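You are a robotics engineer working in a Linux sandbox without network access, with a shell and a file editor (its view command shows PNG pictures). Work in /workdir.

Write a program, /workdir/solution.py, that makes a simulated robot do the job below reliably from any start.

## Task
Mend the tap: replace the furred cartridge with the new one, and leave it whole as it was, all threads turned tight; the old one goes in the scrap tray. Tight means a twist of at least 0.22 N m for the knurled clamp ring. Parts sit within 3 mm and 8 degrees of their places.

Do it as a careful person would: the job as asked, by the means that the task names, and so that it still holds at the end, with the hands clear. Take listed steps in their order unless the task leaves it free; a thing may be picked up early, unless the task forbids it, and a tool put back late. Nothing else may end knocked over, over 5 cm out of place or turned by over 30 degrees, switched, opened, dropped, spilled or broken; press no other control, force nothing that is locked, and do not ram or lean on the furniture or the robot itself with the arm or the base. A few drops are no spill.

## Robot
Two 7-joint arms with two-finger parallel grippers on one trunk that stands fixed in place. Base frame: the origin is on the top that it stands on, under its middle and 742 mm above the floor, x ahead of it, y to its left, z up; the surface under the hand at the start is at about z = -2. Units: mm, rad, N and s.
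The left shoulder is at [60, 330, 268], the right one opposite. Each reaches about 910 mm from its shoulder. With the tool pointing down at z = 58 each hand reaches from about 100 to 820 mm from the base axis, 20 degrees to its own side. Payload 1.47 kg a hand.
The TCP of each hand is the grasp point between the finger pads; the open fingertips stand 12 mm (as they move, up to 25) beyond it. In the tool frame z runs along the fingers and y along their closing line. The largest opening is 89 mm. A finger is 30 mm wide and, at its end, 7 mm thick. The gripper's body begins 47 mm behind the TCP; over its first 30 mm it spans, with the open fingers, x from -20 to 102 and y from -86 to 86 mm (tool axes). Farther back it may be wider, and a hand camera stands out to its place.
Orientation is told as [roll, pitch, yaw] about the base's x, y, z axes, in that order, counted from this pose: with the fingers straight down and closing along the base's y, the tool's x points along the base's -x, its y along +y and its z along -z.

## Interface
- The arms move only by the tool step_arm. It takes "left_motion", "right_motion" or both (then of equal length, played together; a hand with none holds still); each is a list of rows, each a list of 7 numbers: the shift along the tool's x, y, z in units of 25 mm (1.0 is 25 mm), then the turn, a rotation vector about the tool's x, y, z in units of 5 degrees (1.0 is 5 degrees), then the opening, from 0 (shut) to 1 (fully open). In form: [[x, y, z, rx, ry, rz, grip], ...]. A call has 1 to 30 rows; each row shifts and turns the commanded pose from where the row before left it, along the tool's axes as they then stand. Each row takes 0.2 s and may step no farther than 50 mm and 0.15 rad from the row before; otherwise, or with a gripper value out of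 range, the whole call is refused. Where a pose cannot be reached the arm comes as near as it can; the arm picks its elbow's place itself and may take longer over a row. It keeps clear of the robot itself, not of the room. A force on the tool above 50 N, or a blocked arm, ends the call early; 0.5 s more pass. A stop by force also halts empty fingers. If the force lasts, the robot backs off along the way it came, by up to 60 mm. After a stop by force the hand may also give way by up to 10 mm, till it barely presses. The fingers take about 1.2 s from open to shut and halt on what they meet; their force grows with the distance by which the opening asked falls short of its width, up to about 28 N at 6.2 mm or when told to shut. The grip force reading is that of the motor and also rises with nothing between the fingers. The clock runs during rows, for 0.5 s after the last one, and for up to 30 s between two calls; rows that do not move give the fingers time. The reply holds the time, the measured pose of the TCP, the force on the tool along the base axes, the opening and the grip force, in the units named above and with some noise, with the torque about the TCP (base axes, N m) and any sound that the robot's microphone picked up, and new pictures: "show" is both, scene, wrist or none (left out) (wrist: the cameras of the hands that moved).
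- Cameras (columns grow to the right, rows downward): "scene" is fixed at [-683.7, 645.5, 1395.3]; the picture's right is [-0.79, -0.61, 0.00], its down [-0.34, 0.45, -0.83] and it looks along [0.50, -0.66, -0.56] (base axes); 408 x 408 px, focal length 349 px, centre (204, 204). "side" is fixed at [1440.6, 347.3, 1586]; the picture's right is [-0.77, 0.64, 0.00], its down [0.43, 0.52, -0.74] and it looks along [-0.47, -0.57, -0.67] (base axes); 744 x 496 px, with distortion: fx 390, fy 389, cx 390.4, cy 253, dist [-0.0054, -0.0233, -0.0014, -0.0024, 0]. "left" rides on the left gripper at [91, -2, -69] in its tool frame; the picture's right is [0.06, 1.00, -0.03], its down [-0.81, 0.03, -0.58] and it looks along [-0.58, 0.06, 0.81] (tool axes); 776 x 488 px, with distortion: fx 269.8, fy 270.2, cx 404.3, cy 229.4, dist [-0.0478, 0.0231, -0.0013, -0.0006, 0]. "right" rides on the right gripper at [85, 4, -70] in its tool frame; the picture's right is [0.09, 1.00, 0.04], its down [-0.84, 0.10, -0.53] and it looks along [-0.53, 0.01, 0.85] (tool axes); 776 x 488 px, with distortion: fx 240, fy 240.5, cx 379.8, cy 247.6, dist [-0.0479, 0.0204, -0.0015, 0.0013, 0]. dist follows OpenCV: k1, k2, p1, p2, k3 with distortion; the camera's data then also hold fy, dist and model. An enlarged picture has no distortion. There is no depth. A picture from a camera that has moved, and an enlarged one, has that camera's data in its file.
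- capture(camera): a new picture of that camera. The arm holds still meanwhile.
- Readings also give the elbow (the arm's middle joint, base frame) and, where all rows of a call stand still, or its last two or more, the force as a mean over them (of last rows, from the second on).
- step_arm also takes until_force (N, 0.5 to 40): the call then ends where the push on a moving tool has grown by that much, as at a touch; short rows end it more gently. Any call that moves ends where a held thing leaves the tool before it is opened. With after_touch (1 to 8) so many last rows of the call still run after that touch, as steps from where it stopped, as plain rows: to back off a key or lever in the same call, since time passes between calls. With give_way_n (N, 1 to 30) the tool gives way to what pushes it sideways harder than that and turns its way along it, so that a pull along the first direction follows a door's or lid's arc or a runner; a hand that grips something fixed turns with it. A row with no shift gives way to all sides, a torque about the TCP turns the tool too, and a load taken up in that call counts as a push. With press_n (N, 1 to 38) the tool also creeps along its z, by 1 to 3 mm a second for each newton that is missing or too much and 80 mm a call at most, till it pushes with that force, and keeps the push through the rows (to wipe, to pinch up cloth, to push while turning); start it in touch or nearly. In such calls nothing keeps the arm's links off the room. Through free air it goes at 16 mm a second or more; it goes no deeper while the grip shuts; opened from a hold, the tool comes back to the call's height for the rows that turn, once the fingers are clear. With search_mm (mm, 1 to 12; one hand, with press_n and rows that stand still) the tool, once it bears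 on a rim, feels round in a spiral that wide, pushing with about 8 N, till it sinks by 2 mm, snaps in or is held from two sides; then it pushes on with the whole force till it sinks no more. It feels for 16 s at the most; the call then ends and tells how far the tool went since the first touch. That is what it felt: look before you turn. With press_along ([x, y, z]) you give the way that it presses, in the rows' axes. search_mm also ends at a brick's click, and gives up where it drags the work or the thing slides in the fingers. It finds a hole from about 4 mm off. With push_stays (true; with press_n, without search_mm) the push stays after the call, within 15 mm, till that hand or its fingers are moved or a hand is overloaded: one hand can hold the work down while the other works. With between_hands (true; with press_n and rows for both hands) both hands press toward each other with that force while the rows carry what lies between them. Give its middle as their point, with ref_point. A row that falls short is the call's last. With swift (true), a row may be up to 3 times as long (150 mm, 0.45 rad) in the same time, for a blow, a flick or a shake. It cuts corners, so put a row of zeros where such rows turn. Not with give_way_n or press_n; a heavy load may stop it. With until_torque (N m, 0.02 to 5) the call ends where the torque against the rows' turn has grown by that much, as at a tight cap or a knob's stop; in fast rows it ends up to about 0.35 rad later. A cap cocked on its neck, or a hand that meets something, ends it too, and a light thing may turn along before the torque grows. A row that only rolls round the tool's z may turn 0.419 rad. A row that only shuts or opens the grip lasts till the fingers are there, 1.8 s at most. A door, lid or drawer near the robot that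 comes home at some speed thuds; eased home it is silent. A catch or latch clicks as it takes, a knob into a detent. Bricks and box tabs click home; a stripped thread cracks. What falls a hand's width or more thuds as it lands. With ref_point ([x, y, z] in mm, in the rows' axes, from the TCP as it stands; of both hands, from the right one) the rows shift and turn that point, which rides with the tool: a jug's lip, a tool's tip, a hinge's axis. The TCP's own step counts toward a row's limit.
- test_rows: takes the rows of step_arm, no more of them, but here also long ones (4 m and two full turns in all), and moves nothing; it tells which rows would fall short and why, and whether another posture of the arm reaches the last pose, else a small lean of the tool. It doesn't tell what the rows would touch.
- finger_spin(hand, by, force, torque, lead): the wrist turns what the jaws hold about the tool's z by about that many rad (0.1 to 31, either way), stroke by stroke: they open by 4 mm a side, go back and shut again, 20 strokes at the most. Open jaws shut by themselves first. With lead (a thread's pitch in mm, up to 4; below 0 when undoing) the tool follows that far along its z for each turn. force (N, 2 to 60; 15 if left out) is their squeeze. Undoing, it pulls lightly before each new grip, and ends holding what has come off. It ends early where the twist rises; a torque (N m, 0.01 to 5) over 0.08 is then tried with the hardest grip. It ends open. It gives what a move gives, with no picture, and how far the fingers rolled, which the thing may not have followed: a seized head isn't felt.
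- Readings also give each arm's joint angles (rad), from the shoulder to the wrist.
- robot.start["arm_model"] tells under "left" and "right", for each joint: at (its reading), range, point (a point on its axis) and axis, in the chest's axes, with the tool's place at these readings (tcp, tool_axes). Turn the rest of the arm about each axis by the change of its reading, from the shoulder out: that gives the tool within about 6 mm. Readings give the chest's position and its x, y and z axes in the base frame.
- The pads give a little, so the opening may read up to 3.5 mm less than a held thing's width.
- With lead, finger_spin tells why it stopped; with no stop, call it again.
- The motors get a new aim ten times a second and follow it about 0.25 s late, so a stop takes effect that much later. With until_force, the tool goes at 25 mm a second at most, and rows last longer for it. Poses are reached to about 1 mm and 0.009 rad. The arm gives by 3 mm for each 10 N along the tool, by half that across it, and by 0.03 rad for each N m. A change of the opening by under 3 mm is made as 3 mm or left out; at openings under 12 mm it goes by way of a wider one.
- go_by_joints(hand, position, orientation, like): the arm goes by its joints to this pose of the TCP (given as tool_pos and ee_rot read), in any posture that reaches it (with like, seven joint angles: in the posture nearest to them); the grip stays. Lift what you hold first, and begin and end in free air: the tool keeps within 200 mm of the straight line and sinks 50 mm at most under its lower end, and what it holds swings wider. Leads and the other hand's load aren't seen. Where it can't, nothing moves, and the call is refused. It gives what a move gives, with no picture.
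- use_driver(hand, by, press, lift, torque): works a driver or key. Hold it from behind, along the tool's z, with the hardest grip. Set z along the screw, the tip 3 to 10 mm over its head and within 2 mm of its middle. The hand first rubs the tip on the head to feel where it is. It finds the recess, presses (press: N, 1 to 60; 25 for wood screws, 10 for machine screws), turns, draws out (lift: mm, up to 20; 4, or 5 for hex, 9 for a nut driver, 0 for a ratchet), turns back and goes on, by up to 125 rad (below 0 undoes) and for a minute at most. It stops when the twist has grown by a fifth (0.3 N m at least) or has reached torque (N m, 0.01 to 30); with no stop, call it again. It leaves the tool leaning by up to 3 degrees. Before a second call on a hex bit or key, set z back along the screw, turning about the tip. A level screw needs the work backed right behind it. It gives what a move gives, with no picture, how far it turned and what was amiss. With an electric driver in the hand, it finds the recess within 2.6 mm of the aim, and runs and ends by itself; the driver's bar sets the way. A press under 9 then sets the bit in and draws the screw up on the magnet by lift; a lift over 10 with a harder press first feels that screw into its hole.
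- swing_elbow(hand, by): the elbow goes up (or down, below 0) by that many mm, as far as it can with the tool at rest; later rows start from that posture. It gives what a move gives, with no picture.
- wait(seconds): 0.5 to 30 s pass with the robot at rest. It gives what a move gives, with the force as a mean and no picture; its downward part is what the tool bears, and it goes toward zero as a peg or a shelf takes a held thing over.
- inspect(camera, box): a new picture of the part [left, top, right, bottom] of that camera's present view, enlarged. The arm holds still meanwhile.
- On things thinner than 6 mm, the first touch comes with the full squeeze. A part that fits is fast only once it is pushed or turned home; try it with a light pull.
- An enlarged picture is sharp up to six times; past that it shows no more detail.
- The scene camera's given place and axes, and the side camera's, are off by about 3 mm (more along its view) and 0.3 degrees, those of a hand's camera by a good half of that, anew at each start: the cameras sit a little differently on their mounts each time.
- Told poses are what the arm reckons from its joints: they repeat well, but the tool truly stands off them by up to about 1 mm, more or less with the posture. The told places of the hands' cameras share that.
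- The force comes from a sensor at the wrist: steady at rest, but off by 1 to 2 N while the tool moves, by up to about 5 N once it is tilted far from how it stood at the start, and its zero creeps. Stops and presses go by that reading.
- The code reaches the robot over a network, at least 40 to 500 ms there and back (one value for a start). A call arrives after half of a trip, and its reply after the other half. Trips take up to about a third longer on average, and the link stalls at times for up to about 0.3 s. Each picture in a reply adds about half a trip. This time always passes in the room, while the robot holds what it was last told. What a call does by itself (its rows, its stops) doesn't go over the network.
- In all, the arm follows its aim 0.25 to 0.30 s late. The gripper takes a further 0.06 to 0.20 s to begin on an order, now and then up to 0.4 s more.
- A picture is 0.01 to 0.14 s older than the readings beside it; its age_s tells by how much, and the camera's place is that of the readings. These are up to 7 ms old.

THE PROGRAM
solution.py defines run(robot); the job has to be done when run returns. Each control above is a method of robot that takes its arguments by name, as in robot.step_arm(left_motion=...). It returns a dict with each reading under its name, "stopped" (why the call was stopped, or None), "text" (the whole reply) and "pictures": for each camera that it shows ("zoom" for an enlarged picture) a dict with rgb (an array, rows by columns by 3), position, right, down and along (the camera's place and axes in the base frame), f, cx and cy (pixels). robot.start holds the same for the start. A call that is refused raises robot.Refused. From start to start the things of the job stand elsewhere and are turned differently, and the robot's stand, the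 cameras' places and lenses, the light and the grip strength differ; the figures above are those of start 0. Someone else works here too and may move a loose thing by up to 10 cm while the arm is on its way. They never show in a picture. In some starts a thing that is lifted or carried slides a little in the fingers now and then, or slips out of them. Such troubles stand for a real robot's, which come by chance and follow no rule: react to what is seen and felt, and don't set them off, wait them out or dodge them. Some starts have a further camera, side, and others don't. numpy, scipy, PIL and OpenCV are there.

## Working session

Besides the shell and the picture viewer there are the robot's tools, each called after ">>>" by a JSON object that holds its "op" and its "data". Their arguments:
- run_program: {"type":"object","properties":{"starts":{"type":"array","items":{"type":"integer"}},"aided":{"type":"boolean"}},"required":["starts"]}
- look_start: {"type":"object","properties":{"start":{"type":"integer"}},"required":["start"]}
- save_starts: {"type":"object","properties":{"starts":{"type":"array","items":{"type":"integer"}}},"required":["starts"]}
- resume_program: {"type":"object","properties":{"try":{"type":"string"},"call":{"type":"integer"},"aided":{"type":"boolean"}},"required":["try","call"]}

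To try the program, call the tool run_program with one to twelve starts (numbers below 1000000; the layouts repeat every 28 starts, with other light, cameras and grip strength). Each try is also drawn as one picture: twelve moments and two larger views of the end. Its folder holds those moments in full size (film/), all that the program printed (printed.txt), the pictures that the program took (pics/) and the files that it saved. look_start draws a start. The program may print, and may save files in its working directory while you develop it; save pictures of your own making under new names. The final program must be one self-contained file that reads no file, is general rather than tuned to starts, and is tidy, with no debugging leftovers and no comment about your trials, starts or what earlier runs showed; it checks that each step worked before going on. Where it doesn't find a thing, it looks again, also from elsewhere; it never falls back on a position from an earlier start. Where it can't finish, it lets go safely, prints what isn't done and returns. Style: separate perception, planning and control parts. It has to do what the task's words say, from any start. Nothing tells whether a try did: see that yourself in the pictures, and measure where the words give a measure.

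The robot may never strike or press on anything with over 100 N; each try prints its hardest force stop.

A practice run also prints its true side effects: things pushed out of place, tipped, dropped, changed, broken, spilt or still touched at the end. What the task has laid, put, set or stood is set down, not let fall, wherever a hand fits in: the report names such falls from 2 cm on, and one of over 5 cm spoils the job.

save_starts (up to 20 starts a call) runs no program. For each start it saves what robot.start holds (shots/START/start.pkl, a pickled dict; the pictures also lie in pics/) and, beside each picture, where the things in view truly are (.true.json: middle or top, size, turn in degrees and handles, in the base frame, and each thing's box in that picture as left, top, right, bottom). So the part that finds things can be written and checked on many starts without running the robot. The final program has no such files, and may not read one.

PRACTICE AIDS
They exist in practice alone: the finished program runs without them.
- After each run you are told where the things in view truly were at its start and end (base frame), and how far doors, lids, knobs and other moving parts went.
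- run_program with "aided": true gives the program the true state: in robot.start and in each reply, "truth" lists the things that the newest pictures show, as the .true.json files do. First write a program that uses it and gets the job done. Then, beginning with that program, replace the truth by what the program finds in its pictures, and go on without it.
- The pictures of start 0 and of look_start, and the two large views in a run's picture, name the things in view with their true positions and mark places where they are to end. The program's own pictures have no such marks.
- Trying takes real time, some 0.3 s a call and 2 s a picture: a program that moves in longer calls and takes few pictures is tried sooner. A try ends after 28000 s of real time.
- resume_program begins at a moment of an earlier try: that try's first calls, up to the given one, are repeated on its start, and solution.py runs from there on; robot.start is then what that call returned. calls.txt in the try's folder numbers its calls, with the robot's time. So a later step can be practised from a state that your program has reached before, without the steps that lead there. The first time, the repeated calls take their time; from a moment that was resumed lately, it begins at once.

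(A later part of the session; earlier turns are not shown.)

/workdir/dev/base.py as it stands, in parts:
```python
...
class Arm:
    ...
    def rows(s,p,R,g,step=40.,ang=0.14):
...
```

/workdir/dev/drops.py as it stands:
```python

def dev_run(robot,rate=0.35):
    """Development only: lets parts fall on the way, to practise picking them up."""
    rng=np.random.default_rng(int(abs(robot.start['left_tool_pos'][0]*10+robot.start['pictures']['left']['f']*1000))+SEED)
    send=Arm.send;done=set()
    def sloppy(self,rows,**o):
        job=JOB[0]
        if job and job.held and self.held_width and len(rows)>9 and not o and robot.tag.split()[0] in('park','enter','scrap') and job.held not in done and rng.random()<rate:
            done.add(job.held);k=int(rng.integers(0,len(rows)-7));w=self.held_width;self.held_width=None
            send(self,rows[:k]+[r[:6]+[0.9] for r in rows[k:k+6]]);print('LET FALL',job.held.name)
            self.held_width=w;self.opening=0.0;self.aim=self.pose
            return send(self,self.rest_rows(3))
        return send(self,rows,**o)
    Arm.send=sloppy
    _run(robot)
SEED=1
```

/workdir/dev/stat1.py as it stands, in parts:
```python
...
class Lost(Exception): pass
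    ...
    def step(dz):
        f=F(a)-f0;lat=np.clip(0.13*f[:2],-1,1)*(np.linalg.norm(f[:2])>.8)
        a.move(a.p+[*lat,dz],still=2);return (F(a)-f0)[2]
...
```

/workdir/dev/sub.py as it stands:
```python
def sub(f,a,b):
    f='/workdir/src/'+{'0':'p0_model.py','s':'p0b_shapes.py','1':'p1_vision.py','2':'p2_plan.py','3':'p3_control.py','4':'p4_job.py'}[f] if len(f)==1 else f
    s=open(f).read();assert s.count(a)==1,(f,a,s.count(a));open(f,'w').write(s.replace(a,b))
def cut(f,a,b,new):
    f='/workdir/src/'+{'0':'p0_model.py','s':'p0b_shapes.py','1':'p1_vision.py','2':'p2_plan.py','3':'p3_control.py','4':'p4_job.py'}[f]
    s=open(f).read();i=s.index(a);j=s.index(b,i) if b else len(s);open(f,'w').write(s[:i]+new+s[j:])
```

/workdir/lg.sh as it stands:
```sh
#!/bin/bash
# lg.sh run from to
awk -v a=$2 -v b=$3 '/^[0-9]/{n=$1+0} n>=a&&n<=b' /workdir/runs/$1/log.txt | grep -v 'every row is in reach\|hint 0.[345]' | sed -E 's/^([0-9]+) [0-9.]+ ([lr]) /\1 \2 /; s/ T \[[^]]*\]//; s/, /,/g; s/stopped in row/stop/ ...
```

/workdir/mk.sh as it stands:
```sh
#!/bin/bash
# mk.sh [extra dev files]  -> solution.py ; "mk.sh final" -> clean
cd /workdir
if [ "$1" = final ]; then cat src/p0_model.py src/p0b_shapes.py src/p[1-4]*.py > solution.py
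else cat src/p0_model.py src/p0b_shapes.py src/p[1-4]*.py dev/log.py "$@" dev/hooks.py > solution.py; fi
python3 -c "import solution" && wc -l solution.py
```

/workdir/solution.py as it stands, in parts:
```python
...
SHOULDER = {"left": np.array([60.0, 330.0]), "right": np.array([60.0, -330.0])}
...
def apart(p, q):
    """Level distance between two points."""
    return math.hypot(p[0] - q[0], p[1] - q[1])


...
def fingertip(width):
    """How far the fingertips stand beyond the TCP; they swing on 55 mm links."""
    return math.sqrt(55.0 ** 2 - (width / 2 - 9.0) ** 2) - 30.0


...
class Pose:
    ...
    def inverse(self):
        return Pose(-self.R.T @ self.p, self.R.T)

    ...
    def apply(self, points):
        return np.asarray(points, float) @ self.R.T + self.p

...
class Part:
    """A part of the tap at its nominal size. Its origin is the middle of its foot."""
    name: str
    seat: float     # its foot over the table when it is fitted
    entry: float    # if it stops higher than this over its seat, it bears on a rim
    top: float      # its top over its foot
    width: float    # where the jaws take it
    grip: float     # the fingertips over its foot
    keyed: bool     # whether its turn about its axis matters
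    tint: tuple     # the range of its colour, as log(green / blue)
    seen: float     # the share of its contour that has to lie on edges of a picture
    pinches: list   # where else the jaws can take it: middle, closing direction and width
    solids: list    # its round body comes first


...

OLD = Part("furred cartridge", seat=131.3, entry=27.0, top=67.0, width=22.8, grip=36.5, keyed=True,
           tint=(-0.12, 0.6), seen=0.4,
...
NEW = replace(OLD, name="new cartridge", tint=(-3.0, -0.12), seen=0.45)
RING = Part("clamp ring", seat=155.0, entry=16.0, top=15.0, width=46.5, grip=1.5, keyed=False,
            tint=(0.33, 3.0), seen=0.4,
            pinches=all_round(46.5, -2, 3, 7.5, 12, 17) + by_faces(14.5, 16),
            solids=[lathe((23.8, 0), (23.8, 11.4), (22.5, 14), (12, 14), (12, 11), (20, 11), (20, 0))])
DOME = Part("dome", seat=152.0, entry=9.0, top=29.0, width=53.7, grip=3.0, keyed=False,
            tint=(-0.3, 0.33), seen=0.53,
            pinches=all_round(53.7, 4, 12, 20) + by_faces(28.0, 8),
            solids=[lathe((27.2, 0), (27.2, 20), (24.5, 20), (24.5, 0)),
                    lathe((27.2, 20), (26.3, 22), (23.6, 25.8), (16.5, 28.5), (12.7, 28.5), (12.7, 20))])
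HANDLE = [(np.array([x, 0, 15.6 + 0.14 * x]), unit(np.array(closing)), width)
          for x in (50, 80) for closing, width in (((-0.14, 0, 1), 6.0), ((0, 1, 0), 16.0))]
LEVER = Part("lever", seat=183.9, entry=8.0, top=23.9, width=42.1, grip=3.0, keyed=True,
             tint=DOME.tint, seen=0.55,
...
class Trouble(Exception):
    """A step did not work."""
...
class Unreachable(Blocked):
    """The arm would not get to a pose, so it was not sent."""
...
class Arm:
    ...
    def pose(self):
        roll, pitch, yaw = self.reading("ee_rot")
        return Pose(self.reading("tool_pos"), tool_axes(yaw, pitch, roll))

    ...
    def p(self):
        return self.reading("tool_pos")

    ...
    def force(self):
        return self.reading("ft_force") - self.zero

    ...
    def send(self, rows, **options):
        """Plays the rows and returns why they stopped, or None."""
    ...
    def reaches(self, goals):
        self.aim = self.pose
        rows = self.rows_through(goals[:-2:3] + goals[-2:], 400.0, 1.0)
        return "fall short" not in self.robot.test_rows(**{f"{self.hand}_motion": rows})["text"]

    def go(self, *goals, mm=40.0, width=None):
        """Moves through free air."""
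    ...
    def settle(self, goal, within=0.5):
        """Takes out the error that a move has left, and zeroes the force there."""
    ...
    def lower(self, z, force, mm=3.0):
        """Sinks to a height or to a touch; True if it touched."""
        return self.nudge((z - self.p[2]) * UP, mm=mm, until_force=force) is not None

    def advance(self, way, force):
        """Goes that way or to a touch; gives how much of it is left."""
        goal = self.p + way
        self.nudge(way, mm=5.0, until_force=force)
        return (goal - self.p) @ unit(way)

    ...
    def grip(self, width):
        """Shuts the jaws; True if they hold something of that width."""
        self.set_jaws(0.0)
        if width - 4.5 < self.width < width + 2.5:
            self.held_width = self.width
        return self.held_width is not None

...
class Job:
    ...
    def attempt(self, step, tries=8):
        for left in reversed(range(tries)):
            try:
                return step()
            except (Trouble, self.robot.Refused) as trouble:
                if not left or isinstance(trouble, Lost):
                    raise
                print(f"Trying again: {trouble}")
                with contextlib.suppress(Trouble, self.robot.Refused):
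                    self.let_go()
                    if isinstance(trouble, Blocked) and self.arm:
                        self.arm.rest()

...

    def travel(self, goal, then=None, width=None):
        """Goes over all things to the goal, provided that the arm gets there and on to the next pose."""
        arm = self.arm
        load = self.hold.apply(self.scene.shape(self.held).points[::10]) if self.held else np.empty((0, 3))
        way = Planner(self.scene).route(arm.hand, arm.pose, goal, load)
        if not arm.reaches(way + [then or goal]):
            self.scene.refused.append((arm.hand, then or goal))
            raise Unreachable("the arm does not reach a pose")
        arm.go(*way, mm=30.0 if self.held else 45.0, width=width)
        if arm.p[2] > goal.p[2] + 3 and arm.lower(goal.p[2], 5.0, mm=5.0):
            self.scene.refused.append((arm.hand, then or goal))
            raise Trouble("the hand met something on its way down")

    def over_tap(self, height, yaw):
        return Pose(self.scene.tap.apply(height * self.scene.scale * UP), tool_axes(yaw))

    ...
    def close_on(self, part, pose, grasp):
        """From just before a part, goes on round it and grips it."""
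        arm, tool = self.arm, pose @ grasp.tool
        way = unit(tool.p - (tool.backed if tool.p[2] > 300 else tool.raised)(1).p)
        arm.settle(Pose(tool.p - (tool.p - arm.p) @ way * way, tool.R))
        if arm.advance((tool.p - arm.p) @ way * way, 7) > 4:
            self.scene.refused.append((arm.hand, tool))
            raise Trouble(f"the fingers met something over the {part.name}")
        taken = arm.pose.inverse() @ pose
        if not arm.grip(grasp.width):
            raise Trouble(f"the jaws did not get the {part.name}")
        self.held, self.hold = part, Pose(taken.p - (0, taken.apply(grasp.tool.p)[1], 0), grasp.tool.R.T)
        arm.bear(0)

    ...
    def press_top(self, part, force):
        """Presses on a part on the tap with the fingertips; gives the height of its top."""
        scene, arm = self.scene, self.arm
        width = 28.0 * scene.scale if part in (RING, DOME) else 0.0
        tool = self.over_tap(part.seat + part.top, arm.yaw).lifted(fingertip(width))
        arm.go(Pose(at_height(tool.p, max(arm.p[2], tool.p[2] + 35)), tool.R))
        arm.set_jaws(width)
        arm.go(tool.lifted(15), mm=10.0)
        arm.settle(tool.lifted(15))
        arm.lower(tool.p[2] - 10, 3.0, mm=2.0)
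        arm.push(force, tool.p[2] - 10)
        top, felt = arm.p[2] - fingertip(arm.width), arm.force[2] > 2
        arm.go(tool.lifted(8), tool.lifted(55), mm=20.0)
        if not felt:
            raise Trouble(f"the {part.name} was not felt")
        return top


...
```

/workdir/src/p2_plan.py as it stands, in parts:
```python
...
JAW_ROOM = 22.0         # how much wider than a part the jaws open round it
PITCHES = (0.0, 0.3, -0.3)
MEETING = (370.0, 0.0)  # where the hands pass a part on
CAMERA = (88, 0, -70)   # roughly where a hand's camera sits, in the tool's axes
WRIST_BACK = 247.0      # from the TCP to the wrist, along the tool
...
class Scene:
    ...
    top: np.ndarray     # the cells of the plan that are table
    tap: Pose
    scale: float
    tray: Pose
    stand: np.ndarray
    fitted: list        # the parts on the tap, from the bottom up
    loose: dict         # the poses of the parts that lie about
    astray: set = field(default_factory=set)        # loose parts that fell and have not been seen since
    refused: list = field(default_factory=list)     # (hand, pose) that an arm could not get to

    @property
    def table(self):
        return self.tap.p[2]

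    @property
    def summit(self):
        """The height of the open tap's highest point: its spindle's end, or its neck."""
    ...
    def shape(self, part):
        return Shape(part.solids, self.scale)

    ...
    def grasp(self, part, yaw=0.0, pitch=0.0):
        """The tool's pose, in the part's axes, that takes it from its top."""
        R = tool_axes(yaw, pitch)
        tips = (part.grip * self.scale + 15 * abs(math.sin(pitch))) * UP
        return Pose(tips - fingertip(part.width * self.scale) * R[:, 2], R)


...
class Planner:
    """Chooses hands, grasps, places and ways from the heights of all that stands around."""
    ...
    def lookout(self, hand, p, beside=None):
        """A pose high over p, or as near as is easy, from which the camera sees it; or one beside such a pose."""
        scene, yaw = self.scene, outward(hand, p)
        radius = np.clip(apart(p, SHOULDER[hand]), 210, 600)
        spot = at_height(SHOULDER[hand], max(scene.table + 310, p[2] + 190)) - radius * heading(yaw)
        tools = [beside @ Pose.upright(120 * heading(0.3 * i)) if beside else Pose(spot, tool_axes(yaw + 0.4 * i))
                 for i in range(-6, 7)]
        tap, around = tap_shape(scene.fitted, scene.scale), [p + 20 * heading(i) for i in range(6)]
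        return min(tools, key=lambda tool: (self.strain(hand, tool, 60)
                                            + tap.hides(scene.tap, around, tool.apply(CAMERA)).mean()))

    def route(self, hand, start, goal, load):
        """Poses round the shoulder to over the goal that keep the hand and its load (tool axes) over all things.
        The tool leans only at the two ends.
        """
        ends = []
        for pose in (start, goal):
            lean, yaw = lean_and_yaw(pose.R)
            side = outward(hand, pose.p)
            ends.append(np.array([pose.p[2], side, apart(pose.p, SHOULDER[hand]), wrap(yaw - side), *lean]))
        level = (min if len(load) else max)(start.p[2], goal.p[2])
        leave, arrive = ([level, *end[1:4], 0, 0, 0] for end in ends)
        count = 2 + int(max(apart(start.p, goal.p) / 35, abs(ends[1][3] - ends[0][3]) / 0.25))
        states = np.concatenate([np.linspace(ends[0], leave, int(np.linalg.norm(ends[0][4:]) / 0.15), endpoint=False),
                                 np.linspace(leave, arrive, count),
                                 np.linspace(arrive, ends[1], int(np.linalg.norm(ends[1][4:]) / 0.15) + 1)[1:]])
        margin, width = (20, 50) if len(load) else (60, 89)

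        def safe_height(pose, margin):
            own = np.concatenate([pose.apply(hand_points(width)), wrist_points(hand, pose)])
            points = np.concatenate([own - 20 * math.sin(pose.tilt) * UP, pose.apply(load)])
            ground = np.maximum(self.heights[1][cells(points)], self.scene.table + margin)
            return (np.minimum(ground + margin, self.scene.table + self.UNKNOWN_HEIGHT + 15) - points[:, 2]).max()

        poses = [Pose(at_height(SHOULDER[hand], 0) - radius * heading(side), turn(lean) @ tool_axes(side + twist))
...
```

```bash
cd /workdir; python3 - <<'EOF'
exec(open('/workdir/dev/sub.py').read())
sub('s','((-0.14, 0, 1), 6.0), ((0, 1, 0), 16.0))','((-0.14, 0, 1), 8.5), ((0, 1, 0), 17.5))')
sub('s','''    keyed: bool     # whether''','''    astride: float  # the jaws' opening for a press on its top
    keyed: bool     # whether''')
sub('s','grip=36.5, keyed=True,','grip=36.5, astride=0.0, keyed=True,')
sub('s','grip=1.5, keyed=False,','grip=1.5, astride=28.0, keyed=False,')
sub('s','grip=3.0, keyed=False,','grip=3.0, astride=21.0, keyed=False,')
sub('s','grip=3.0, keyed=True,','grip=3.0, astride=0.0, keyed=True,')
sub('4','''        scene, arm = self.scene, self.arm
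        width = 28.0 * scene.scale if part in (RING, DOME) else 0.0
''','''        arm, width = self.arm, part.astride * self.scene.scale
''')
sub('4','arm.p[2] - fingertip(arm.width), arm.force[2] > 2','arm.p[2] - fingertip(arm.width), arm.force[2] > 2 or "snap" in arm.heard')
cut('2','        leave, arrive = ([level','        margin, width =','''        leave, arrive = ([level, end[1], np.clip(end[2], *EASY_REACH), end[3], 0, 0, 0] for end in ends)
        states = [ends[0]]
        for end in (leave, arrive, ends[1]):
            steps = abs(end - states[-1])[1:] / (0.09, 35, 0.25, 0.15, 0.15, 0.15)
            states.extend(np.linspace(states[-1], end, math.ceil(steps.max() - 0.2) + 1)[1:])
        states = np.array(states)
''')
sub('2','radius = np.clip(apart(p, SHOULDER[hand]), 210, 600)','radius = np.clip(apart(p, SHOULDER[hand]), *EASY_REACH)')
sub('2','PITCHES = (0.0, 0.3, -0.3)\n','PITCHES = (0.0, 0.3, -0.3)\nEASY_REACH = (210, 600) # how far from its shoulder a hand points down at any height\n')
sub('2','(210, 600) #','210, 600   #')
# refusals
sub('4','''        for left in reversed(range(tries)):
            try:
                return step()
''','''        for left in reversed(range(tries)):
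            try:
                step()
                return self.scene.refused.clear()
''')
cut('4','    def travel(','    def over_tap(','''    @contextlib.contextmanager
    def trying(self, tool):
        """Notes a pose if things go wrong on the way to it or there, so that another one is chosen next."""
        try:
            yield
        except Trouble as trouble:
            if not isinstance(trouble, Dropped):
                self.scene.refused.append((self.arm.hand, tool))
            raise

    def travel(self, goal, then=None, width=None):
        """Goes over all things to the goal, provided that the arm gets there and on to the next pose."""
        arm = self.arm
        load = self.hold.apply(self.scene.shape(self.held).points[::10]) if self.held else np.empty((0, 3))
        way = Planner(self.scene).route(arm.hand, arm.pose, goal, load)
        with self.trying(then or goal):
            if not arm.reaches(way + [then or goal]):
                raise Unreachable("the arm does not reach a pose")
            arm.go(*way, mm=30.0 if self.held else 45.0, width=width)
            if arm.p[2] > goal.p[2] + 3 and arm.lower(goal.p[2], 5.0, mm=5.0):
                raise Trouble("the hand met something on its way down")

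''')
cut('4','        arm.settle(Pose(tool.p - (tool.p - arm.p) @ way','        self.held, self.hold = part, Pose(taken','''        with self.trying(tool):
            arm.settle(Pose(tool.p - (tool.p - arm.p) @ way * way, tool.R))
            if arm.advance((tool.p - arm.p) @ way * way, 7) > 4:
                raise Trouble(f"the fingers met something over the {part.name}")
            taken = arm.pose.inverse() @ pose
            if not arm.grip(grasp.width):
                raise Trouble(f"the jaws did not get the {part.name}")
''')
sub('2','# (hand, pose) that an arm could not get to','# (hand, pose) that did not work in the present step')
EOF
./mk.sh final; awk 'length>120' solution.py; sed -n '/def route/,/return \[pose.lifted/p' src/p2_plan.py
```

```text
1807 solution.py
    def route(self, hand, start, goal, load):
        """Poses round the shoulder to over the goal that keep the hand and its load (tool axes) over all things.

        The tool leans only at the two ends.
        """
        ends = []
        for pose in (start, goal):
            lean, yaw = lean_and_yaw(pose.R)
            side = outward(hand, pose.p)
            ends.append(np.array([pose.p[2], side, apart(pose.p, SHOULDER[hand]), wrap(yaw - side), *lean]))
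        level = (min if len(load) else max)(start.p[2], goal.p[2])
        leave, arrive = ([level, end[1], np.clip(end[2], *EASY_REACH), end[3], 0, 0, 0] for end in ends)
        states = [ends[0]]
        for end in (leave, arrive, ends[1]):
            steps = abs(end - states[-1])[1:] / (0.09, 35, 0.25, 0.15, 0.15, 0.15)
            states.extend(np.linspace(states[-1], end, math.ceil(steps.max() - 0.2) + 1)[1:])
        states = np.array(states)
        margin, width = (20, 50) if len(load) else (60, 89)

        def safe_height(pose, margin):
            own = np.concatenate([pose.apply(hand_points(width)), wrist_points(hand, pose)])
            points = np.concatenate([own - 20 * math.sin(pose.tilt) * UP, pose.apply(load)])
            ground = np.maximum(self.heights[1][cells(points)], self.scene.table + margin)
            return (np.minimum(ground + margin, self.scene.table + self.UNKNOWN_HEIGHT + 15) - points[:, 2]).max()

        poses = [Pose(at_height(SHOULDER[hand], 0) - radius * heading(side), turn(lean) @ tool_axes(side + twist))
                 for _, side, radius, twist, *lean in states]
        heights = np.maximum(np.minimum(states[:, 0], [ceiling(hand, pose.p) for pose in poses]),
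                             ndimage.maximum_filter1d([safe_height(pose, margin) for pose in poses], 3))
        over_goal = poses[-1].lifted(max(goal.p[2], safe_height(poses[-1], 30)))
        return [pose.lifted(z) for pose, z in zip(poses, heights)] + [over_goal]
```

```bash
cd /workdir; python3 - <<'EOF'
exec(open('/workdir/dev/sub.py').read())
sub('2','math.ceil(steps.max() - 0.2) + 1)[1:])','int(steps.max()) + 2)[1:])')
sub('4','''        for left in reversed(range(tries)):
            try:
                step()
                return self.scene.refused.clear()
''','''        if self.scene:
            self.scene.refused.clear()
        for left in reversed(range(tries)):
            try:
                return step()
''')
sub('/workdir/dev/drops.py',"send(self,rows[:k]+[r[:6]+[0.9] for r in rows[k:k+6]]);print('LET FALL',job.held.name)\n            self.held_width=w;","try: send(self,rows[:k]+[r[:6]+[0.9] for r in rows[k:k+6]]);print('LET FALL',job.held.name)\n            finally: self.held_width=w\n            ")
EOF
./mk.sh final; awk 'length>120' solution.py; ./mk.sh
```

```text
1808 solution.py
1897 solution.py
```

>>> {"op": "run_program", "data": {"starts": [22,6,14,18,1,27,5,13], "aided": true}}

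```text
start 22: the program ran to its end; ended at 954 s after 526 calls; force stops 0; side effects: none; picture: runs/027_start22/film.png
truly, at the start (base frame, mm): mixer tap middle [197.0, -104.0, 75.0], turned -62.0 degrees; new cartridge middle [152.0, 235.0, 38.0], turned 164.0 degrees; tap dome middle [166.0, -46.0, 158.0], turned -62.0 degrees; tap lever middle [184.0, -80.0, 192.0], turned -62.0 degrees; scrap tray top [216.0, 461.0, -3.0], turned -59.0 degrees; tap leaflet middle [597.0, -68.0, 126.0], turned -92.0 degrees; cartridge stand middle [152.0, 233.0, 3.0], turned -95.0 degrees
truly, at the end (base frame, mm): mixer tap middle [198.0, -105.0, 75.0], turned -62.0 degrees; new cartridge middle [165.0, -47.0, 157.0], turned -59.0 degrees; tap dome middle [166.0, -47.0, 158.0], turned 11.0 degrees; tap lever middle [187.0, -80.0, 192.0], turned -58.0 degrees; furred cartridge middle [216.0, 473.0, 31.0], turned 65.0 degrees; scrap tray top [216.0, 461.0, -2.0], turned -59.0 degrees
[95] the part left the fingers
[106] found dome tilt 0 z -1
[261] the part left the fingers
[272] found new cartridge tilt 0 z 2
[525] The tap is mended.
[526] real 1062 cpu 92

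start 6: the program ran to its end; ended at 453 s after 248 calls; force stops 0; side effects: none; picture: runs/027_start6/film.png
truly, at the start (base frame, mm): mixer tap middle [249.0, 173.0, 71.0], turned 22.0 degrees; new cartridge middle [167.0, -15.0, 34.0], turned -71.0 degrees; tap dome middle [188.0, 149.0, 153.0], turned 22.0 degrees; tap lever middle [224.0, 163.0, 186.0], turned 22.0 degrees; scrap tray top [182.0, -157.0, -6.0], turned 89.0 degrees
truly, at the end (base frame, mm): mixer tap middle [246.0, 173.0, 71.0], turned 21.0 degrees; new cartridge middle [167.0, -15.0, 34.0], turned -71.0 degrees; knurled clamp ring middle [258.0, 646.0, -3.0], turned -32.0 degrees; tap dome middle [362.0, -132.0, 4.0], turned -112.0 degrees; tap lever middle [368.0, 22.0, 7.0], turned 45.0 degrees; furred cartridge middle [190.0, -155.0, 27.0], turned 31.0 degrees; scrap tray top [182.0, -157.0, -6.0], turned 89.0 degrees; scrap tray middle [182.0, -157.0, 9.0], turned 89.0 degrees; cartridge stand middle [168.0, -15.0, -1.0], turned 91.0 degrees
231] LEANT 231 ['left hand out of reach, approached as far as the arm can: row 1 (row 1: the arm would meet the other arm; short by 16.0 mm and 0.0 rad)', 'the right upper arm leant on something, up to 5 N']
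[233] LEANT 233 ['left hand out of reach, approached as far as the arm can: row 1 (row 1: the arm would meet the other arm; short by 33.0 mm and 0.0 rad)', 'the right upper arm leant on something, up to 5 N']
[233] the arm fell short
[234] LEANT 234 ['the right upper arm leant on something, up to 5 N']
[235] LEANT 235 ['left hand out of reach, approached as far as the arm can: row 1 (row 1: the arm would meet the other arm; short by 16.0 mm and 0.0 rad)', 'the right upper arm leant on something, up to 6 N']
[237] LEANT 237 ['left hand out of reach, approached as far as the arm can: row 1 (row 1: the arm would meet the other arm; short by 33.0 mm and 0.0 rad)', 'the right upper arm leant on something, up to 6 N']
[237] the arm fell short
[238] LEANT 238 ['the right upper arm leant on something, up to 6 N']
[239] LEANT 239 ['left hand out of reach, approached as far as the arm can: row 1 (row 1: the arm would meet the other arm; short by 17.0 mm and 0.0 rad)', 'the right upper arm leant on something, up to 6 N']
[241] LEANT 241 ['left hand out of reach, approached as far as the arm can: row 1 (row 1: the arm would meet the other arm; short by 33.0 mm and 0.0 rad)', 'the right upper arm leant on something, up to 6 N']
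[241] the arm fell short
[242] LEANT 242 ['the right upper arm leant on something, up to 6 N']
[243] LEANT 243 ['left hand out of reach, approached as far as the arm can: row 1 (row 1: the arm would meet the other arm; short by 17.0 mm and 0.0 rad)', 'the right upper arm leant on something, up to 6 N']
[245] LEANT 245 ['left hand out of reach, approached as far as the arm can: row 1 (row 1: the arm would meet the other arm; short by 33.0 mm and 0.0 rad)', 'the right upper arm leant on something, up to 6 N']
[245] Stopped: the arm fell short
[246] LEANT 246 ['the right upper arm leant on something, up to 6 N']
[247] LEANT 247 ['left hand out of reach, approached as far as the arm can: row 1 (row 1: the arm would meet the other arm; short by 17.0 mm and 0.0 rad)', 'the right upper arm leant on something, up to 6 N']
[248] LEANT 248 ['left hand out of reach, approached as far as the arm can: row 1 (row 1: the arm would meet the other arm; short by 33.0 mm and 0.0 rad)', 'the right upper arm leant on something, up to 6 N']
[248] real 502 cpu 33

start 14: the program ran to its end; ended at 959 s after 476 calls; force stops 0; side effects: none; picture: runs/027_start14/film.png
truly, at the start (base frame, mm): mixer tap middle [277.0, 461.0, 79.0], turned 62.0 degrees; new cartridge middle [219.0, 10.0, 41.0], turned 69.0 degrees; tap dome middle [244.0, 402.0, 163.0], turned 62.0 degrees; tap lever middle [263.0, 437.0, 198.0], turned 62.0 degrees; scrap tray top [197.0, -183.0, -1.0], turned 91.0 degrees; cartridge stand middle [218.0, 11.0, 5.0], turned 59.0 degrees
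truly, at the end (base frame, mm): mixer tap middle [275.0, 461.0, 79.0], turned 61.0 degrees; new cartridge middle [243.0, 401.0, 162.0], turned 60.0 degrees; tap dome middle [242.0, 402.0, 163.0], turned 62.0 degrees; tap lever middle [261.0, 436.0, 198.0], turned 60.0 degrees; furred cartridge middle [206.0, -173.0, 33.0], turned 32.0 degrees; scrap tray top [197.0, -183.0, -1.0], turned 91.0 degrees
[475] The tap is mended.
[476] real 1063 cpu 50

start 18: the program ran to its end; ended at 1104 s after 589 calls; force stops 0; side effects: none; picture: runs/027_start18/film.png
truly, at the start (base frame, mm): mixer tap middle [260.0, 172.0, 74.0], turned 92.0 degrees; new cartridge middle [129.0, -27.0, 36.0], turned -175.0 degrees; tap dome middle [262.0, 104.0, 159.0], turned 92.0 degrees; tap lever middle [261.0, 144.0, 194.0], turned 92.0 degrees; scrap tray top [125.0, -170.0, -6.0], turned 91.0 degrees
truly, at the end (base frame, mm): mixer tap middle [258.0, 172.0, 74.0], turned 91.0 degrees; new cartridge middle [261.0, 104.0, 158.0], turned 87.0 degrees; tap dome middle [259.0, 104.0, 159.0], turned 91.0 degrees; tap lever middle [261.0, 144.0, 194.0], turned 87.0 degrees; furred cartridge middle [136.0, -138.0, 29.0], turned 120.0 degrees; scrap tray top [125.0, -170.0, -6.0], turned 91.0 degrees
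[205] the arm does not reach a pose
[236] the arm does not reach a pose
[270] the arm does not reach a pose
[588] The tap is mended.
[589] real 1188 cpu 68

start 1: the program ran to its end; ended at 972 s after 491 calls; force stops 0; side effects: none; picture: runs/027_start1/film.png
truly, at the start (base frame, mm): mixer tap middle [322.0, -257.0, 86.0], turned -84.0 degrees; new cartridge middle [197.0, 98.0, 45.0], turned -15.0 degrees; tap dome middle [314.0, -184.0, 178.0], turned -84.0 degrees; tap lever middle [319.0, -227.0, 216.0], turned -84.0 degrees; scrap tray top [211.0, 266.0, -1.0], turned -107.0 degrees
truly, at the end (base frame, mm): mixer tap middle [322.0, -257.0, 86.0], turned -84.0 degrees; new cartridge middle [312.0, -184.0, 177.0], turned -85.0 degrees; tap dome middle [314.0, -184.0, 178.0], turned -83.0 degrees; tap lever middle [318.0, -227.0, 216.0], turned -84.0 degrees; furred cartridge middle [209.0, 236.0, 36.0], turned -142.0 degrees; scrap tray top [211.0, 266.0, -1.0], turned -107.0 degrees
[490] The tap is mended.
[491] real 1052 cpu 50

start 27: the program ran to its end; ended at 874 s after 506 calls; force stops 0; side effects: none; picture: runs/027_start27/film.png
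truly, at the start (base frame, mm): mixer tap middle [260.0, 179.0, 72.0], turned 85.0 degrees; new cartridge middle [195.0, -197.0, 36.0], turned 85.0 degrees; tap dome middle [255.0, 114.0, 154.0], turned 85.0 degrees; tap lever middle [258.0, 152.0, 187.0], turned 85.0 degrees; scrap tray top [233.0, -338.0, -4.0], turned 78.0 degrees; cartridge stand middle [193.0, -197.0, 1.0], turned 79.0 degrees
truly, at the end (base frame, mm): mixer tap middle [260.0, 177.0, 72.0], turned 85.0 degrees; new cartridge middle [256.0, 112.0, 152.0], turned 85.0 degrees; tap dome middle [255.0, 112.0, 154.0], turned 87.0 degrees; tap lever middle [257.0, 150.0, 187.0], turned 86.0 degrees; furred cartridge middle [242.0, -332.0, 28.0], turned 20.0 degrees; scrap tray top [233.0, -338.0, -4.0], turned 78.0 degrees
[418] the part left the fingers
[429] found lever tilt 18 z 6
[505] The tap is mended.
[506] real 949 cpu 70

start 5: the program ran to its end; ended at 939 s after 481 calls; force stops 0; side effects: none; picture: runs/027_start5/film.png
truly, at the start (base frame, mm): mixer tap middle [268.0, 369.0, 82.0], turned 83.0 degrees; new cartridge middle [250.0, 32.0, 43.0], turned -65.0 degrees; tap dome middle [259.0, 299.0, 170.0], turned 83.0 degrees; tap lever middle [264.0, 339.0, 206.0], turned 83.0 degrees; scrap tray top [198.0, -159.0, 0.0], turned 88.0 degrees
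truly, at the end (base frame, mm): mixer tap middle [266.0, 367.0, 82.0], turned 83.0 degrees; new cartridge middle [258.0, 297.0, 169.0], turned 82.0 degrees; tap dome middle [257.0, 297.0, 170.0], turned 82.0 degrees; tap lever middle [262.0, 338.0, 206.0], turned 83.0 degrees; furred cartridge middle [194.0, -153.0, 35.0], turned 29.0 degrees; scrap tray top [198.0, -159.0, 0.0], turned 88.0 degrees
[480] The tap is mended.
[481] real 1045 cpu 51

start 13: the program ran to its end; ended at 1311 s after 617 calls; force stops 0; side effects: none; picture: runs/027_start13/film.png
truly, at the start (base frame, mm): mixer tap middle [303.0, -212.0, 79.0], turned -130.0 degrees; new cartridge middle [218.0, 42.0, 39.0], turned -160.0 degrees; tap dome middle [349.0, -157.0, 168.0], turned -130.0 degrees; tap lever middle [322.0, -189.0, 205.0], turned -130.0 degrees; scrap tray top [215.0, 221.0, -4.0], turned -80.0 degrees; cartridge stand middle [218.0, 40.0, 2.0], turned -82.0 degrees; tap leaflet middle [603.0, -254.0, 124.0], turned -95.0 degrees; scrap tray middle [215.0, 221.0, 9.0], turned -80.0 degrees
truly, at the end (base frame, mm): mixer tap middle [303.0, -212.0, 79.0], turned -130.0 degrees; new cartridge middle [348.0, -156.0, 167.0], turned -131.0 degrees; tap dome middle [349.0, -157.0, 168.0], turned 153.0 degrees; tap lever middle [322.0, -189.0, 205.0], turned -130.0 degrees; scrap tray top [215.0, 221.0, -4.0], turned -80.0 degrees
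[90] the part left the fingers
[101] found dome tilt 180 z 29
[296] the part left the fingers
[307] found clamp ring tilt 1 z -0
[324] the clamp ring has slid in the fingers
[457] the part left the fingers
[480] found dome tilt 0 z -1
[486] the dome has moved
[519] found dome tilt 0 z 0
[616] The tap is mended.
[617] real 1419 cpu 155
```

```bash
cd /workdir; ./lg.sh 027_start6 176 226 250 | grep -v ' hint' | grep -v wait | head -100
```

```text
177 l 30 [330.1,546.7,194.4] [-0.1,-0.2,-82.1] F [-0.3,0.1,-0.4] w 46.0 26.8 el 560  
178 l 13 [257.7,644.4,72.8] [0.0,-0.2,-67.3] F [0.0,0.3,-0.5] w 46.0 27.1 el 563  
179 l 7 [257.7,645.1,49.4] [-0.1,-0.2,-67.4] F [-0.1,0.0,-0.5] w 46.0 27.1 el 559 {'until_force': 5.0} 
# > set_down clamp ring
180 PIC 20 left see_held clamp ring rt 421
# < see_held clamp ring 0.86 err [0.1,0.2,-0.5] yaw -0.0 t 0.2/0 hold [-1.   0.   2.5]
181 l 1 [256.4,646.8,37.8] [0.0,-0.2,-67.4] F [-0.1,0.5,-0.8] w 46.0 26.7 el 555  
182 l 19 [257.1,646.8,17.1] [-0.1,-0.2,-67.4] F [-0.1,0.6,0.1] w 46.0 27.5 el 550 {'until_force': 3.5} stop 10 (left hand): ; the commanded pose now lies on the row's line,as far along as the tool got
183 l 3 [257.1,646.8,17.1] [-0.1,-0.2,-67.4] F [-0.2,0.5,-0.3] w 68.0 0.2 el 550  
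184 l 3 [256.5,646.2,66.8] [0.2,0.0,-67.6] F [-0.4,0.1,0.0] w 68.0 0.1 el 562  
186 l 16 [257.3,646.3,299.8] [0.0,0.2,-121.8] F [-0.2,0.3,-0.3] w 88.8 0.1 el 558  
187 PIC 21 left see_loose clamp ring rt 432
# < see_loose clamp ring 0.76 err [-0.6,-0.3,-0.9] yaw -0.0 t 0.8/0
# > scrap 
# > draw_off furred cartridge
189 l 27 [185.4,148.4,251.0] [0.2,0.1,124.7] F [-0.1,0.4,-0.5] w 44.0 0.1 el 455  
190 PIC 22 left see_tap  rt 438
# < see_tap  0.71 err [0.0,0.3,-0.3] yaw 0.3 t 0.1/0 s 0.979
# < see_on_tap furred cartridge 0.61 err [-0.5,0.5,-1.0] yaw -0.8 t 0.0/1
# > close_on furred cartridge left 0.00 w22 pitch 0
191 l 3 [185.6,148.5,251.2] [0.2,0.1,124.7] F [-0.1,0.6,-0.3] w 44.0 0.1 el 455  
192 l 3 [185.5,148.4,251.2] [-0.3,0.1,124.2] F [-0.3,0.5,-0.3] w 44.0 0.0 el 454  
193 l 3 [184.6,149.0,251.0] [0.0,-0.2,124.2] F [-0.3,0.4,-0.2] w 44.0 0.1 el 455  
194 l 3 [184.7,149.0,251.0] [0.0,-0.2,124.2] F [-0.3,0.5,-0.2] w 44.0 0.0 el 455  
195 l 17 [185.0,149.0,178.9] [0.0,-0.2,124.2] F [-0.2,0.4,0.0] w 44.0 0.1 el 455 {'until_force': 7} 
196 l 3 [184.9,148.9,178.9] [0.0,-0.2,124.2] F [-1.0,-0.2,0.2] w 22.0 27.7 el 455  
197 l 3 [184.9,148.9,178.9] [0.0,-0.2,124.2] F [-1.0,0.0,0.2] w 22.0 27.9 el 455  
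# < close_on furred cartridge 0.61 err [-0.5,0.5,-1.0] yaw -0.8 t 0.0/1
# > pull furred cartridge
198 l 3 [184.8,149.1,178.9] [0.0,-0.1,124.2] F [0.9,-2.6,-6.6] w 22.0 27.9 el 455  
199 l 3 [184.8,149.1,179.8] [0.1,-0.5,124.2] F [-2.0,1.2,-14.4] w 22.0 28.2 el 455  
200 l 3 [184.5,149.1,183.5] [0.0,-0.1,124.2] F [0.0,-0.8,-13.3] w 22.0 27.8 el 454  
201 l 3 [184.7,148.9,185.9] [0.0,-0.4,124.2] F [-1.0,0.7,-13.8] w 22.0 28.0 el 455  
202 l 3 [184.6,149.3,189.5] [0.0,-0.2,124.2] F [0.4,-0.2,-13.6] w 22.0 27.6 el 452  
203 l 3 [184.9,148.9,191.6] [0.1,-0.4,124.2] F [-1.2,0.7,-14.1] w 22.0 27.5 el 455  
204 l 3 [184.5,148.8,195.1] [0.0,-0.3,124.2] F [-0.7,0.8,-13.9] w 22.0 27.6 el 454  
205 l 3 [184.9,148.5,200.6] [0.0,-0.4,124.2] F [-1.3,2.2,-8.4] w 22.0 28.0 el 454  
206 l 3 [185.1,148.1,205.9] [0.0,-0.1,124.2] F [-0.4,0.3,-0.7] w 22.0 27.6 el 453  
207 l 6 [184.9,148.4,224.0] [0.0,-0.2,124.2] F [-0.1,0.3,-0.7] w 22.0 28.2 el 454  
209 l 21 [187.8,-151.9,169.5] [-0.1,0.0,132.6] F [-0.2,0.6,-0.7] w 22.0 27.4 el 531  
210 PIC 23 left scrap  rt 469
# > set_down furred cartridge
211 PIC 24 left see_held furred cartridge rt 472
# < see_held furred cartridge 0.74 err [-0.7,0.2,-0.3] yaw -0.3 t 0.5/2 hold [-0.6  0.1  0. ]
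212 l 7 [189.4,-152.0,78.4] [-0.1,0.5,132.6] F [0.0,0.5,-0.6] w 22.0 27.6 el 503  
213 l 18 [188.4,-152.8,54.9] [0.0,0.5,132.6] F [-0.3,0.1,0.1] w 22.0 27.8 el 494 {'until_force': 3.5} stop 12 (left hand): ; the commanded pose now lies on the row's line,as far along as the tool got
214 l 3 [188.4,-152.8,54.8] [0.0,0.5,132.6] F [-0.2,0.4,-0.3] w 44.0 0.3 el 494  
215 l 3 [188.3,-152.7,104.6] [0.0,0.5,132.6] F [-0.4,0.5,-0.2] w 44.0 0.0 el 514  
# > in_tray 
# PRINT LEANT 217 ['the right upper arm leant on something,up to 15 N','stop 5 (left hand): the arm was blocked (arm near the other arm)']
217 l 17 [186.3,-151.3,205.0] [-0.1,1.1,131.5] F [-4.5,5.7,-3.0] w 88.4 0.1 el 541  the right upper arm leant on something,up to 15 N | stop 5 (left hand): the arm was blocked (arm near the other arm)
# ! see_loose furred cartridge 0.74
# ! in_tray  0.74
# ! scrap  0.74
# PRINT Trying again: stop 5 (left hand): the arm was blocked (arm near the other arm)
# > let_go 
# PRINT LEANT 218 ['the right upper arm leant on something,up to 7 N']
218 l 3 [186.6,-151.5,205.2] [-0.2,1.4,131.1] F [-4.8,5.6,-2.9] w 88.4 0.0 el 541  the right upper arm leant on something,up to 7 N
# PRINT LEANT 219 ['left hand out of reach,approached as far as the arm can: row 1 (row 1: the arm would meet the other arm; short by 8.0 mm and 0.0 rad)','the right upper arm leant on something,up to 7 N']
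219 l 3 [188.1,-151.3,214.3] [-0.2,1.3,131.6] F [-2.1,5.0,-2.8] w 88.0 0.0 el 544  left hand out of reach,approached as far as the arm can: row 1 (row 1: the arm would meet the other arm; short by 8.0 mm and 0.0 rad) | the right upper arm leant on so
# ! let_go  0.74
# > scrap 
# > in_tray 
220 test left hand would fall short: row 2,3,4,5,6 (row 2: the arm would meet the other arm; short by 84.0 mm and 0.436 rad; another posture of the arm reaches the l
# PRINT LEANT 221 ['left hand out of reach,approached as far as the arm can: row 1 (row 1: the arm would meet the other arm; short by 32.0 mm and 0.0 rad)','the right upper arm leant on something,up to 7 N']
221 l 25 [188.1,-151.4,215.8] [-0.3,1.3,131.4] F [-2.9,5.9,-3.9] w 88.0 0.0 el 544  left hand out of reach,approached as far as the arm can: row 1 (row 1: the arm would meet the other arm; short by 32.0 mm and 0.0 rad) | the right upper arm leant on 
# ! see_loose furred cartridge 0.74
# ! in_tray  0.74
# ! scrap  0.74
# PRINT Trying again: the arm fell short
# > let_go 
# PRINT LEANT 222 ['the right upper arm leant on something,up to 6 N']
222 l 3 [188.1,-151.4,215.9] [-0.3,1.4,131.4] F [-2.9,5.9,-3.8] w 88.0 0.0 el 544  the right upper arm leant on something,up to 6 N
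# PRINT LEANT 223 ['left hand out of reach,approached as far as the arm can: row 1 (row 1: the arm would meet the other arm; short by 16.0 mm and 0.0 rad)','the right upper arm leant on something,up to 7 N']
223 l 3 [188.0,-151.3,216.8] [-0.4,1.3,131.3] F [-4.0,5.6,-4.3] w 88.0 0.2 el 544  left hand out of reach,approached as far as the arm can: row 1 (row 1: the arm would meet the other arm; short by 16.0 mm and 0.0 rad) | the right upper arm leant on s
# ! let_go  0.74
# > scrap 
# > in_tray 
224 test left hand would fall short: row 2,3,4,5,6 (row 2: the arm would meet the other arm; short by 83.0 mm and 0.489 rad; another posture of the arm reaches the l
# PRINT LEANT 225 ['left hand out of reach,approached as far as the arm can: row 1 (row 1: the arm would meet the other arm; short by 33.0 mm and 0.0 rad)','the right upper arm leant on something,up to 7 N']
225 l 25 [189.5,-151.8,220.7] [0.1,1.3,131.8] F [-1.4,3.9,-1.2] w 88.8 0.1 el 544  left hand out of reach,approached as far as the arm can: row 1 (row 1: the arm would meet the other arm; short by 33.0 mm and 0.0 rad) | the right upper arm leant on s
# ! see_loose furred cartridge 0.74
# ! in_tray  0.74
# ! scrap  0.74
# PRINT Trying again: the arm fell short
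# > let_go 
# PRINT LEANT 226 ['the right upper arm leant on something,up to 5 N']
226 l 3 [189.1,-151.7,220.5] [0.2,1.3,131.7] F [-1.8,4.8,-1.0] w 88.4 0.1 el 545  the right upper arm leant on something,up to 5 N
# PRINT LEANT 227 ['left hand out of reach,approached as far as the arm can: row 1 (row 1: the arm would meet the other arm; short by 17.0 mm and 0.0 rad)','the right upper arm leant on something,up to 5 N']
```

View /workdir/runs/027_start6/film.png

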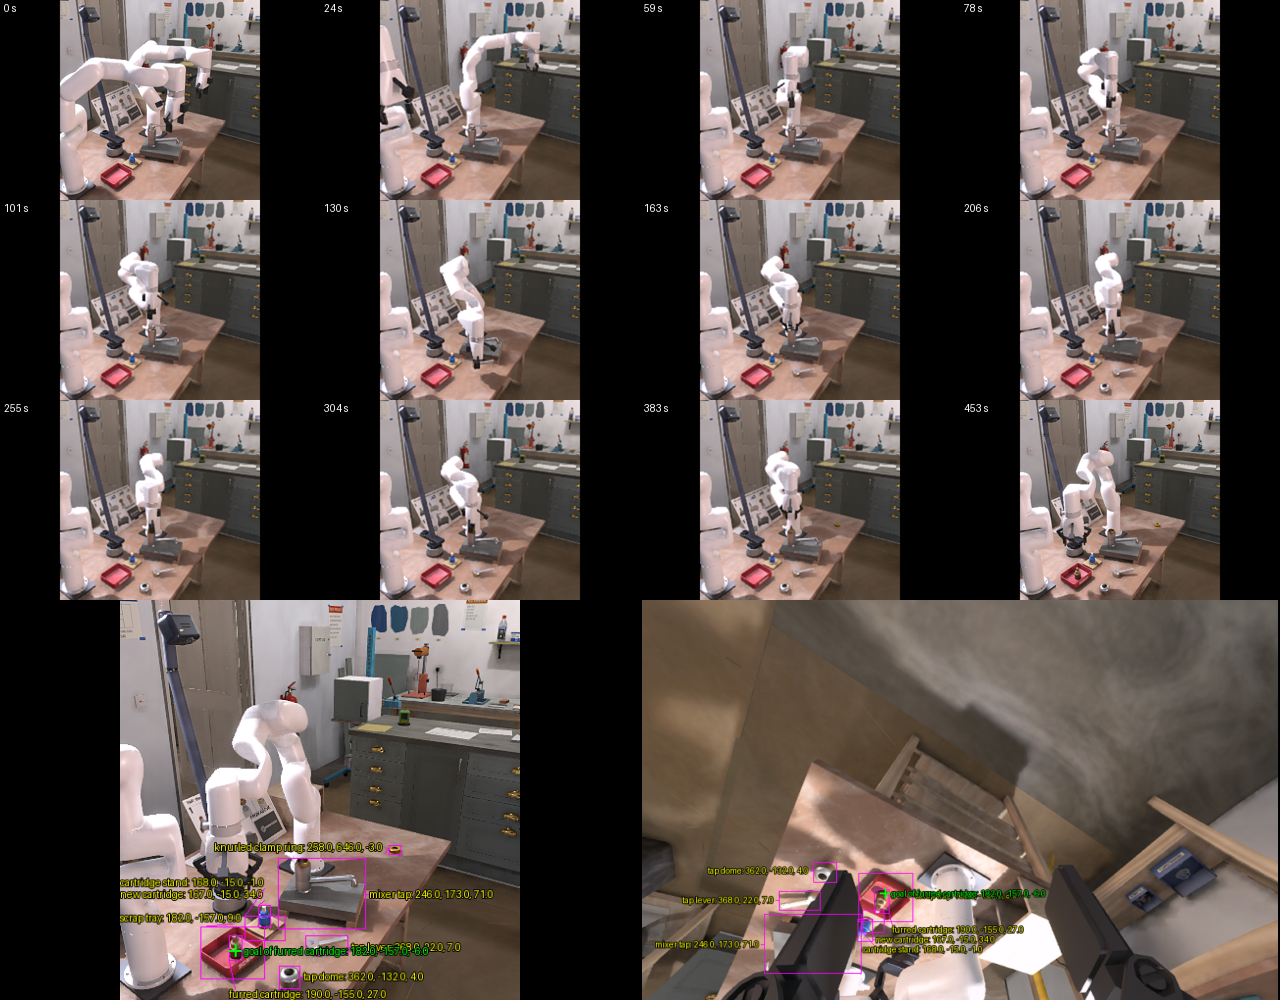

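```bash
cd /workdir; ./lg.sh 027_start18 200 300 260 | grep -v ' hint' | grep -v wait | grep '^# [>!P]\|test\|until' | head -70
```

```text
205 test left hand would fall short: row 2,3 (row 2: the arm would meet the other arm; short by 4.0 mm and 0.0 rad; another posture of the arm reaches the last pose)
# ! scrap  0.64
# PRINT Trying again: the arm does not reach a pose
# > let_go furred cartridge
# > park furred cartridge
209 l 8 [213.7,561.6,86.7] [0.0,0.1,-139.8] F [0.2,0.0,0.1] w 23.2 28.5 el 554 {'until_force': 5.0} 
# > set_down furred cartridge
212 l 18 [215.8,562.2,52.3] [0.0,0.1,-140.6] F [0.2,0.0,1.3] w 23.2 27.9 el 562 {'until_force': 3.5}  | stop 10 (left hand): ; the commanded pose now lies on the row's line,as far along as the tool got
# > scrap 
# > in_tray 
# > fetch furred cartridge
# > pick furred cartridge left 0.33 w23 pitch 0
# > close_on furred cartridge left 0.33 w23 pitch 0
232 l 13 [215.2,562.1,53.6] [0.1,-0.1,-146.0] F [0.0,0.1,0.4] w 45.6 0.0 el 562 {'until_force': 7} 
236 test left hand would fall short: row 11,12 (row 11: the arm would meet the other arm; short by 14.0 mm and 0.0 rad; another posture of the arm reaches the last pose
# ! scrap  0.71
# PRINT Trying again: the arm does not reach a pose
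# > let_go furred cartridge
# > park furred cartridge
239 l 8 [215.1,561.7,89.4] [0.1,0.0,-146.0] F [0.2,-0.1,-0.1] w 22.8 27.5 el 553 {'until_force': 5.0} 
# > set_down furred cartridge
242 l 18 [215.3,563.1,52.8] [-0.1,-0.4,-146.5] F [-0.1,0.0,0.9] w 22.8 28.0 el 561 {'until_force': 3.5}  | stop 10 (left hand): ; the commanded pose now lies on the row's line,as far along as the tool got
# > scrap 
# > in_tray 
# > fetch furred cartridge
# > pick furred cartridge left 0.33 w23 pitch 17
# > close_on furred cartridge left 0.33 w23 pitch 17
261 l 13 [219.5,568.6,55.5] [-0.3,-17.4,-123.0] F [0.1,-0.4,0.6] w 44.8 0.0 el 563 {'until_force': 7} 
270 test left hand would fall short: row 3 (row 3: the arm would meet the other arm; short by 8.0 mm and 0.367 rad; another posture of the arm reaches the last pose)
# ! scrap  0.72
# PRINT Trying again: the arm does not reach a pose
# > let_go furred cartridge
# > park furred cartridge
275 l 7 [218.9,567.6,90.5] [-0.1,-17.2,-122.5] F [0.3,-0.4,0.1] w 23.2 27.9 el 564 {'until_force': 5.0} 
# > set_down furred cartridge
278 l 19 [219.2,568.4,55.7] [-0.4,-17.5,-122.4] F [0.1,-0.4,1.2] w 23.2 28.1 el 563 {'until_force': 3.5}  | stop 11 (left hand): ; the commanded pose now lies on the row's line,as far along as the tool got
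# > scrap 
# > in_tray 
# > fetch furred cartridge
# > pick furred cartridge left 0.08 w23 pitch 0
# > close_on furred cartridge left 0.08 w23 pitch 0
297 l 13 [215.3,562.7,51.8] [0.1,0.2,-100.7] F [-0.1,-0.2,0.6] w 45.6 0.0 el 564 {'until_force': 7} 
```

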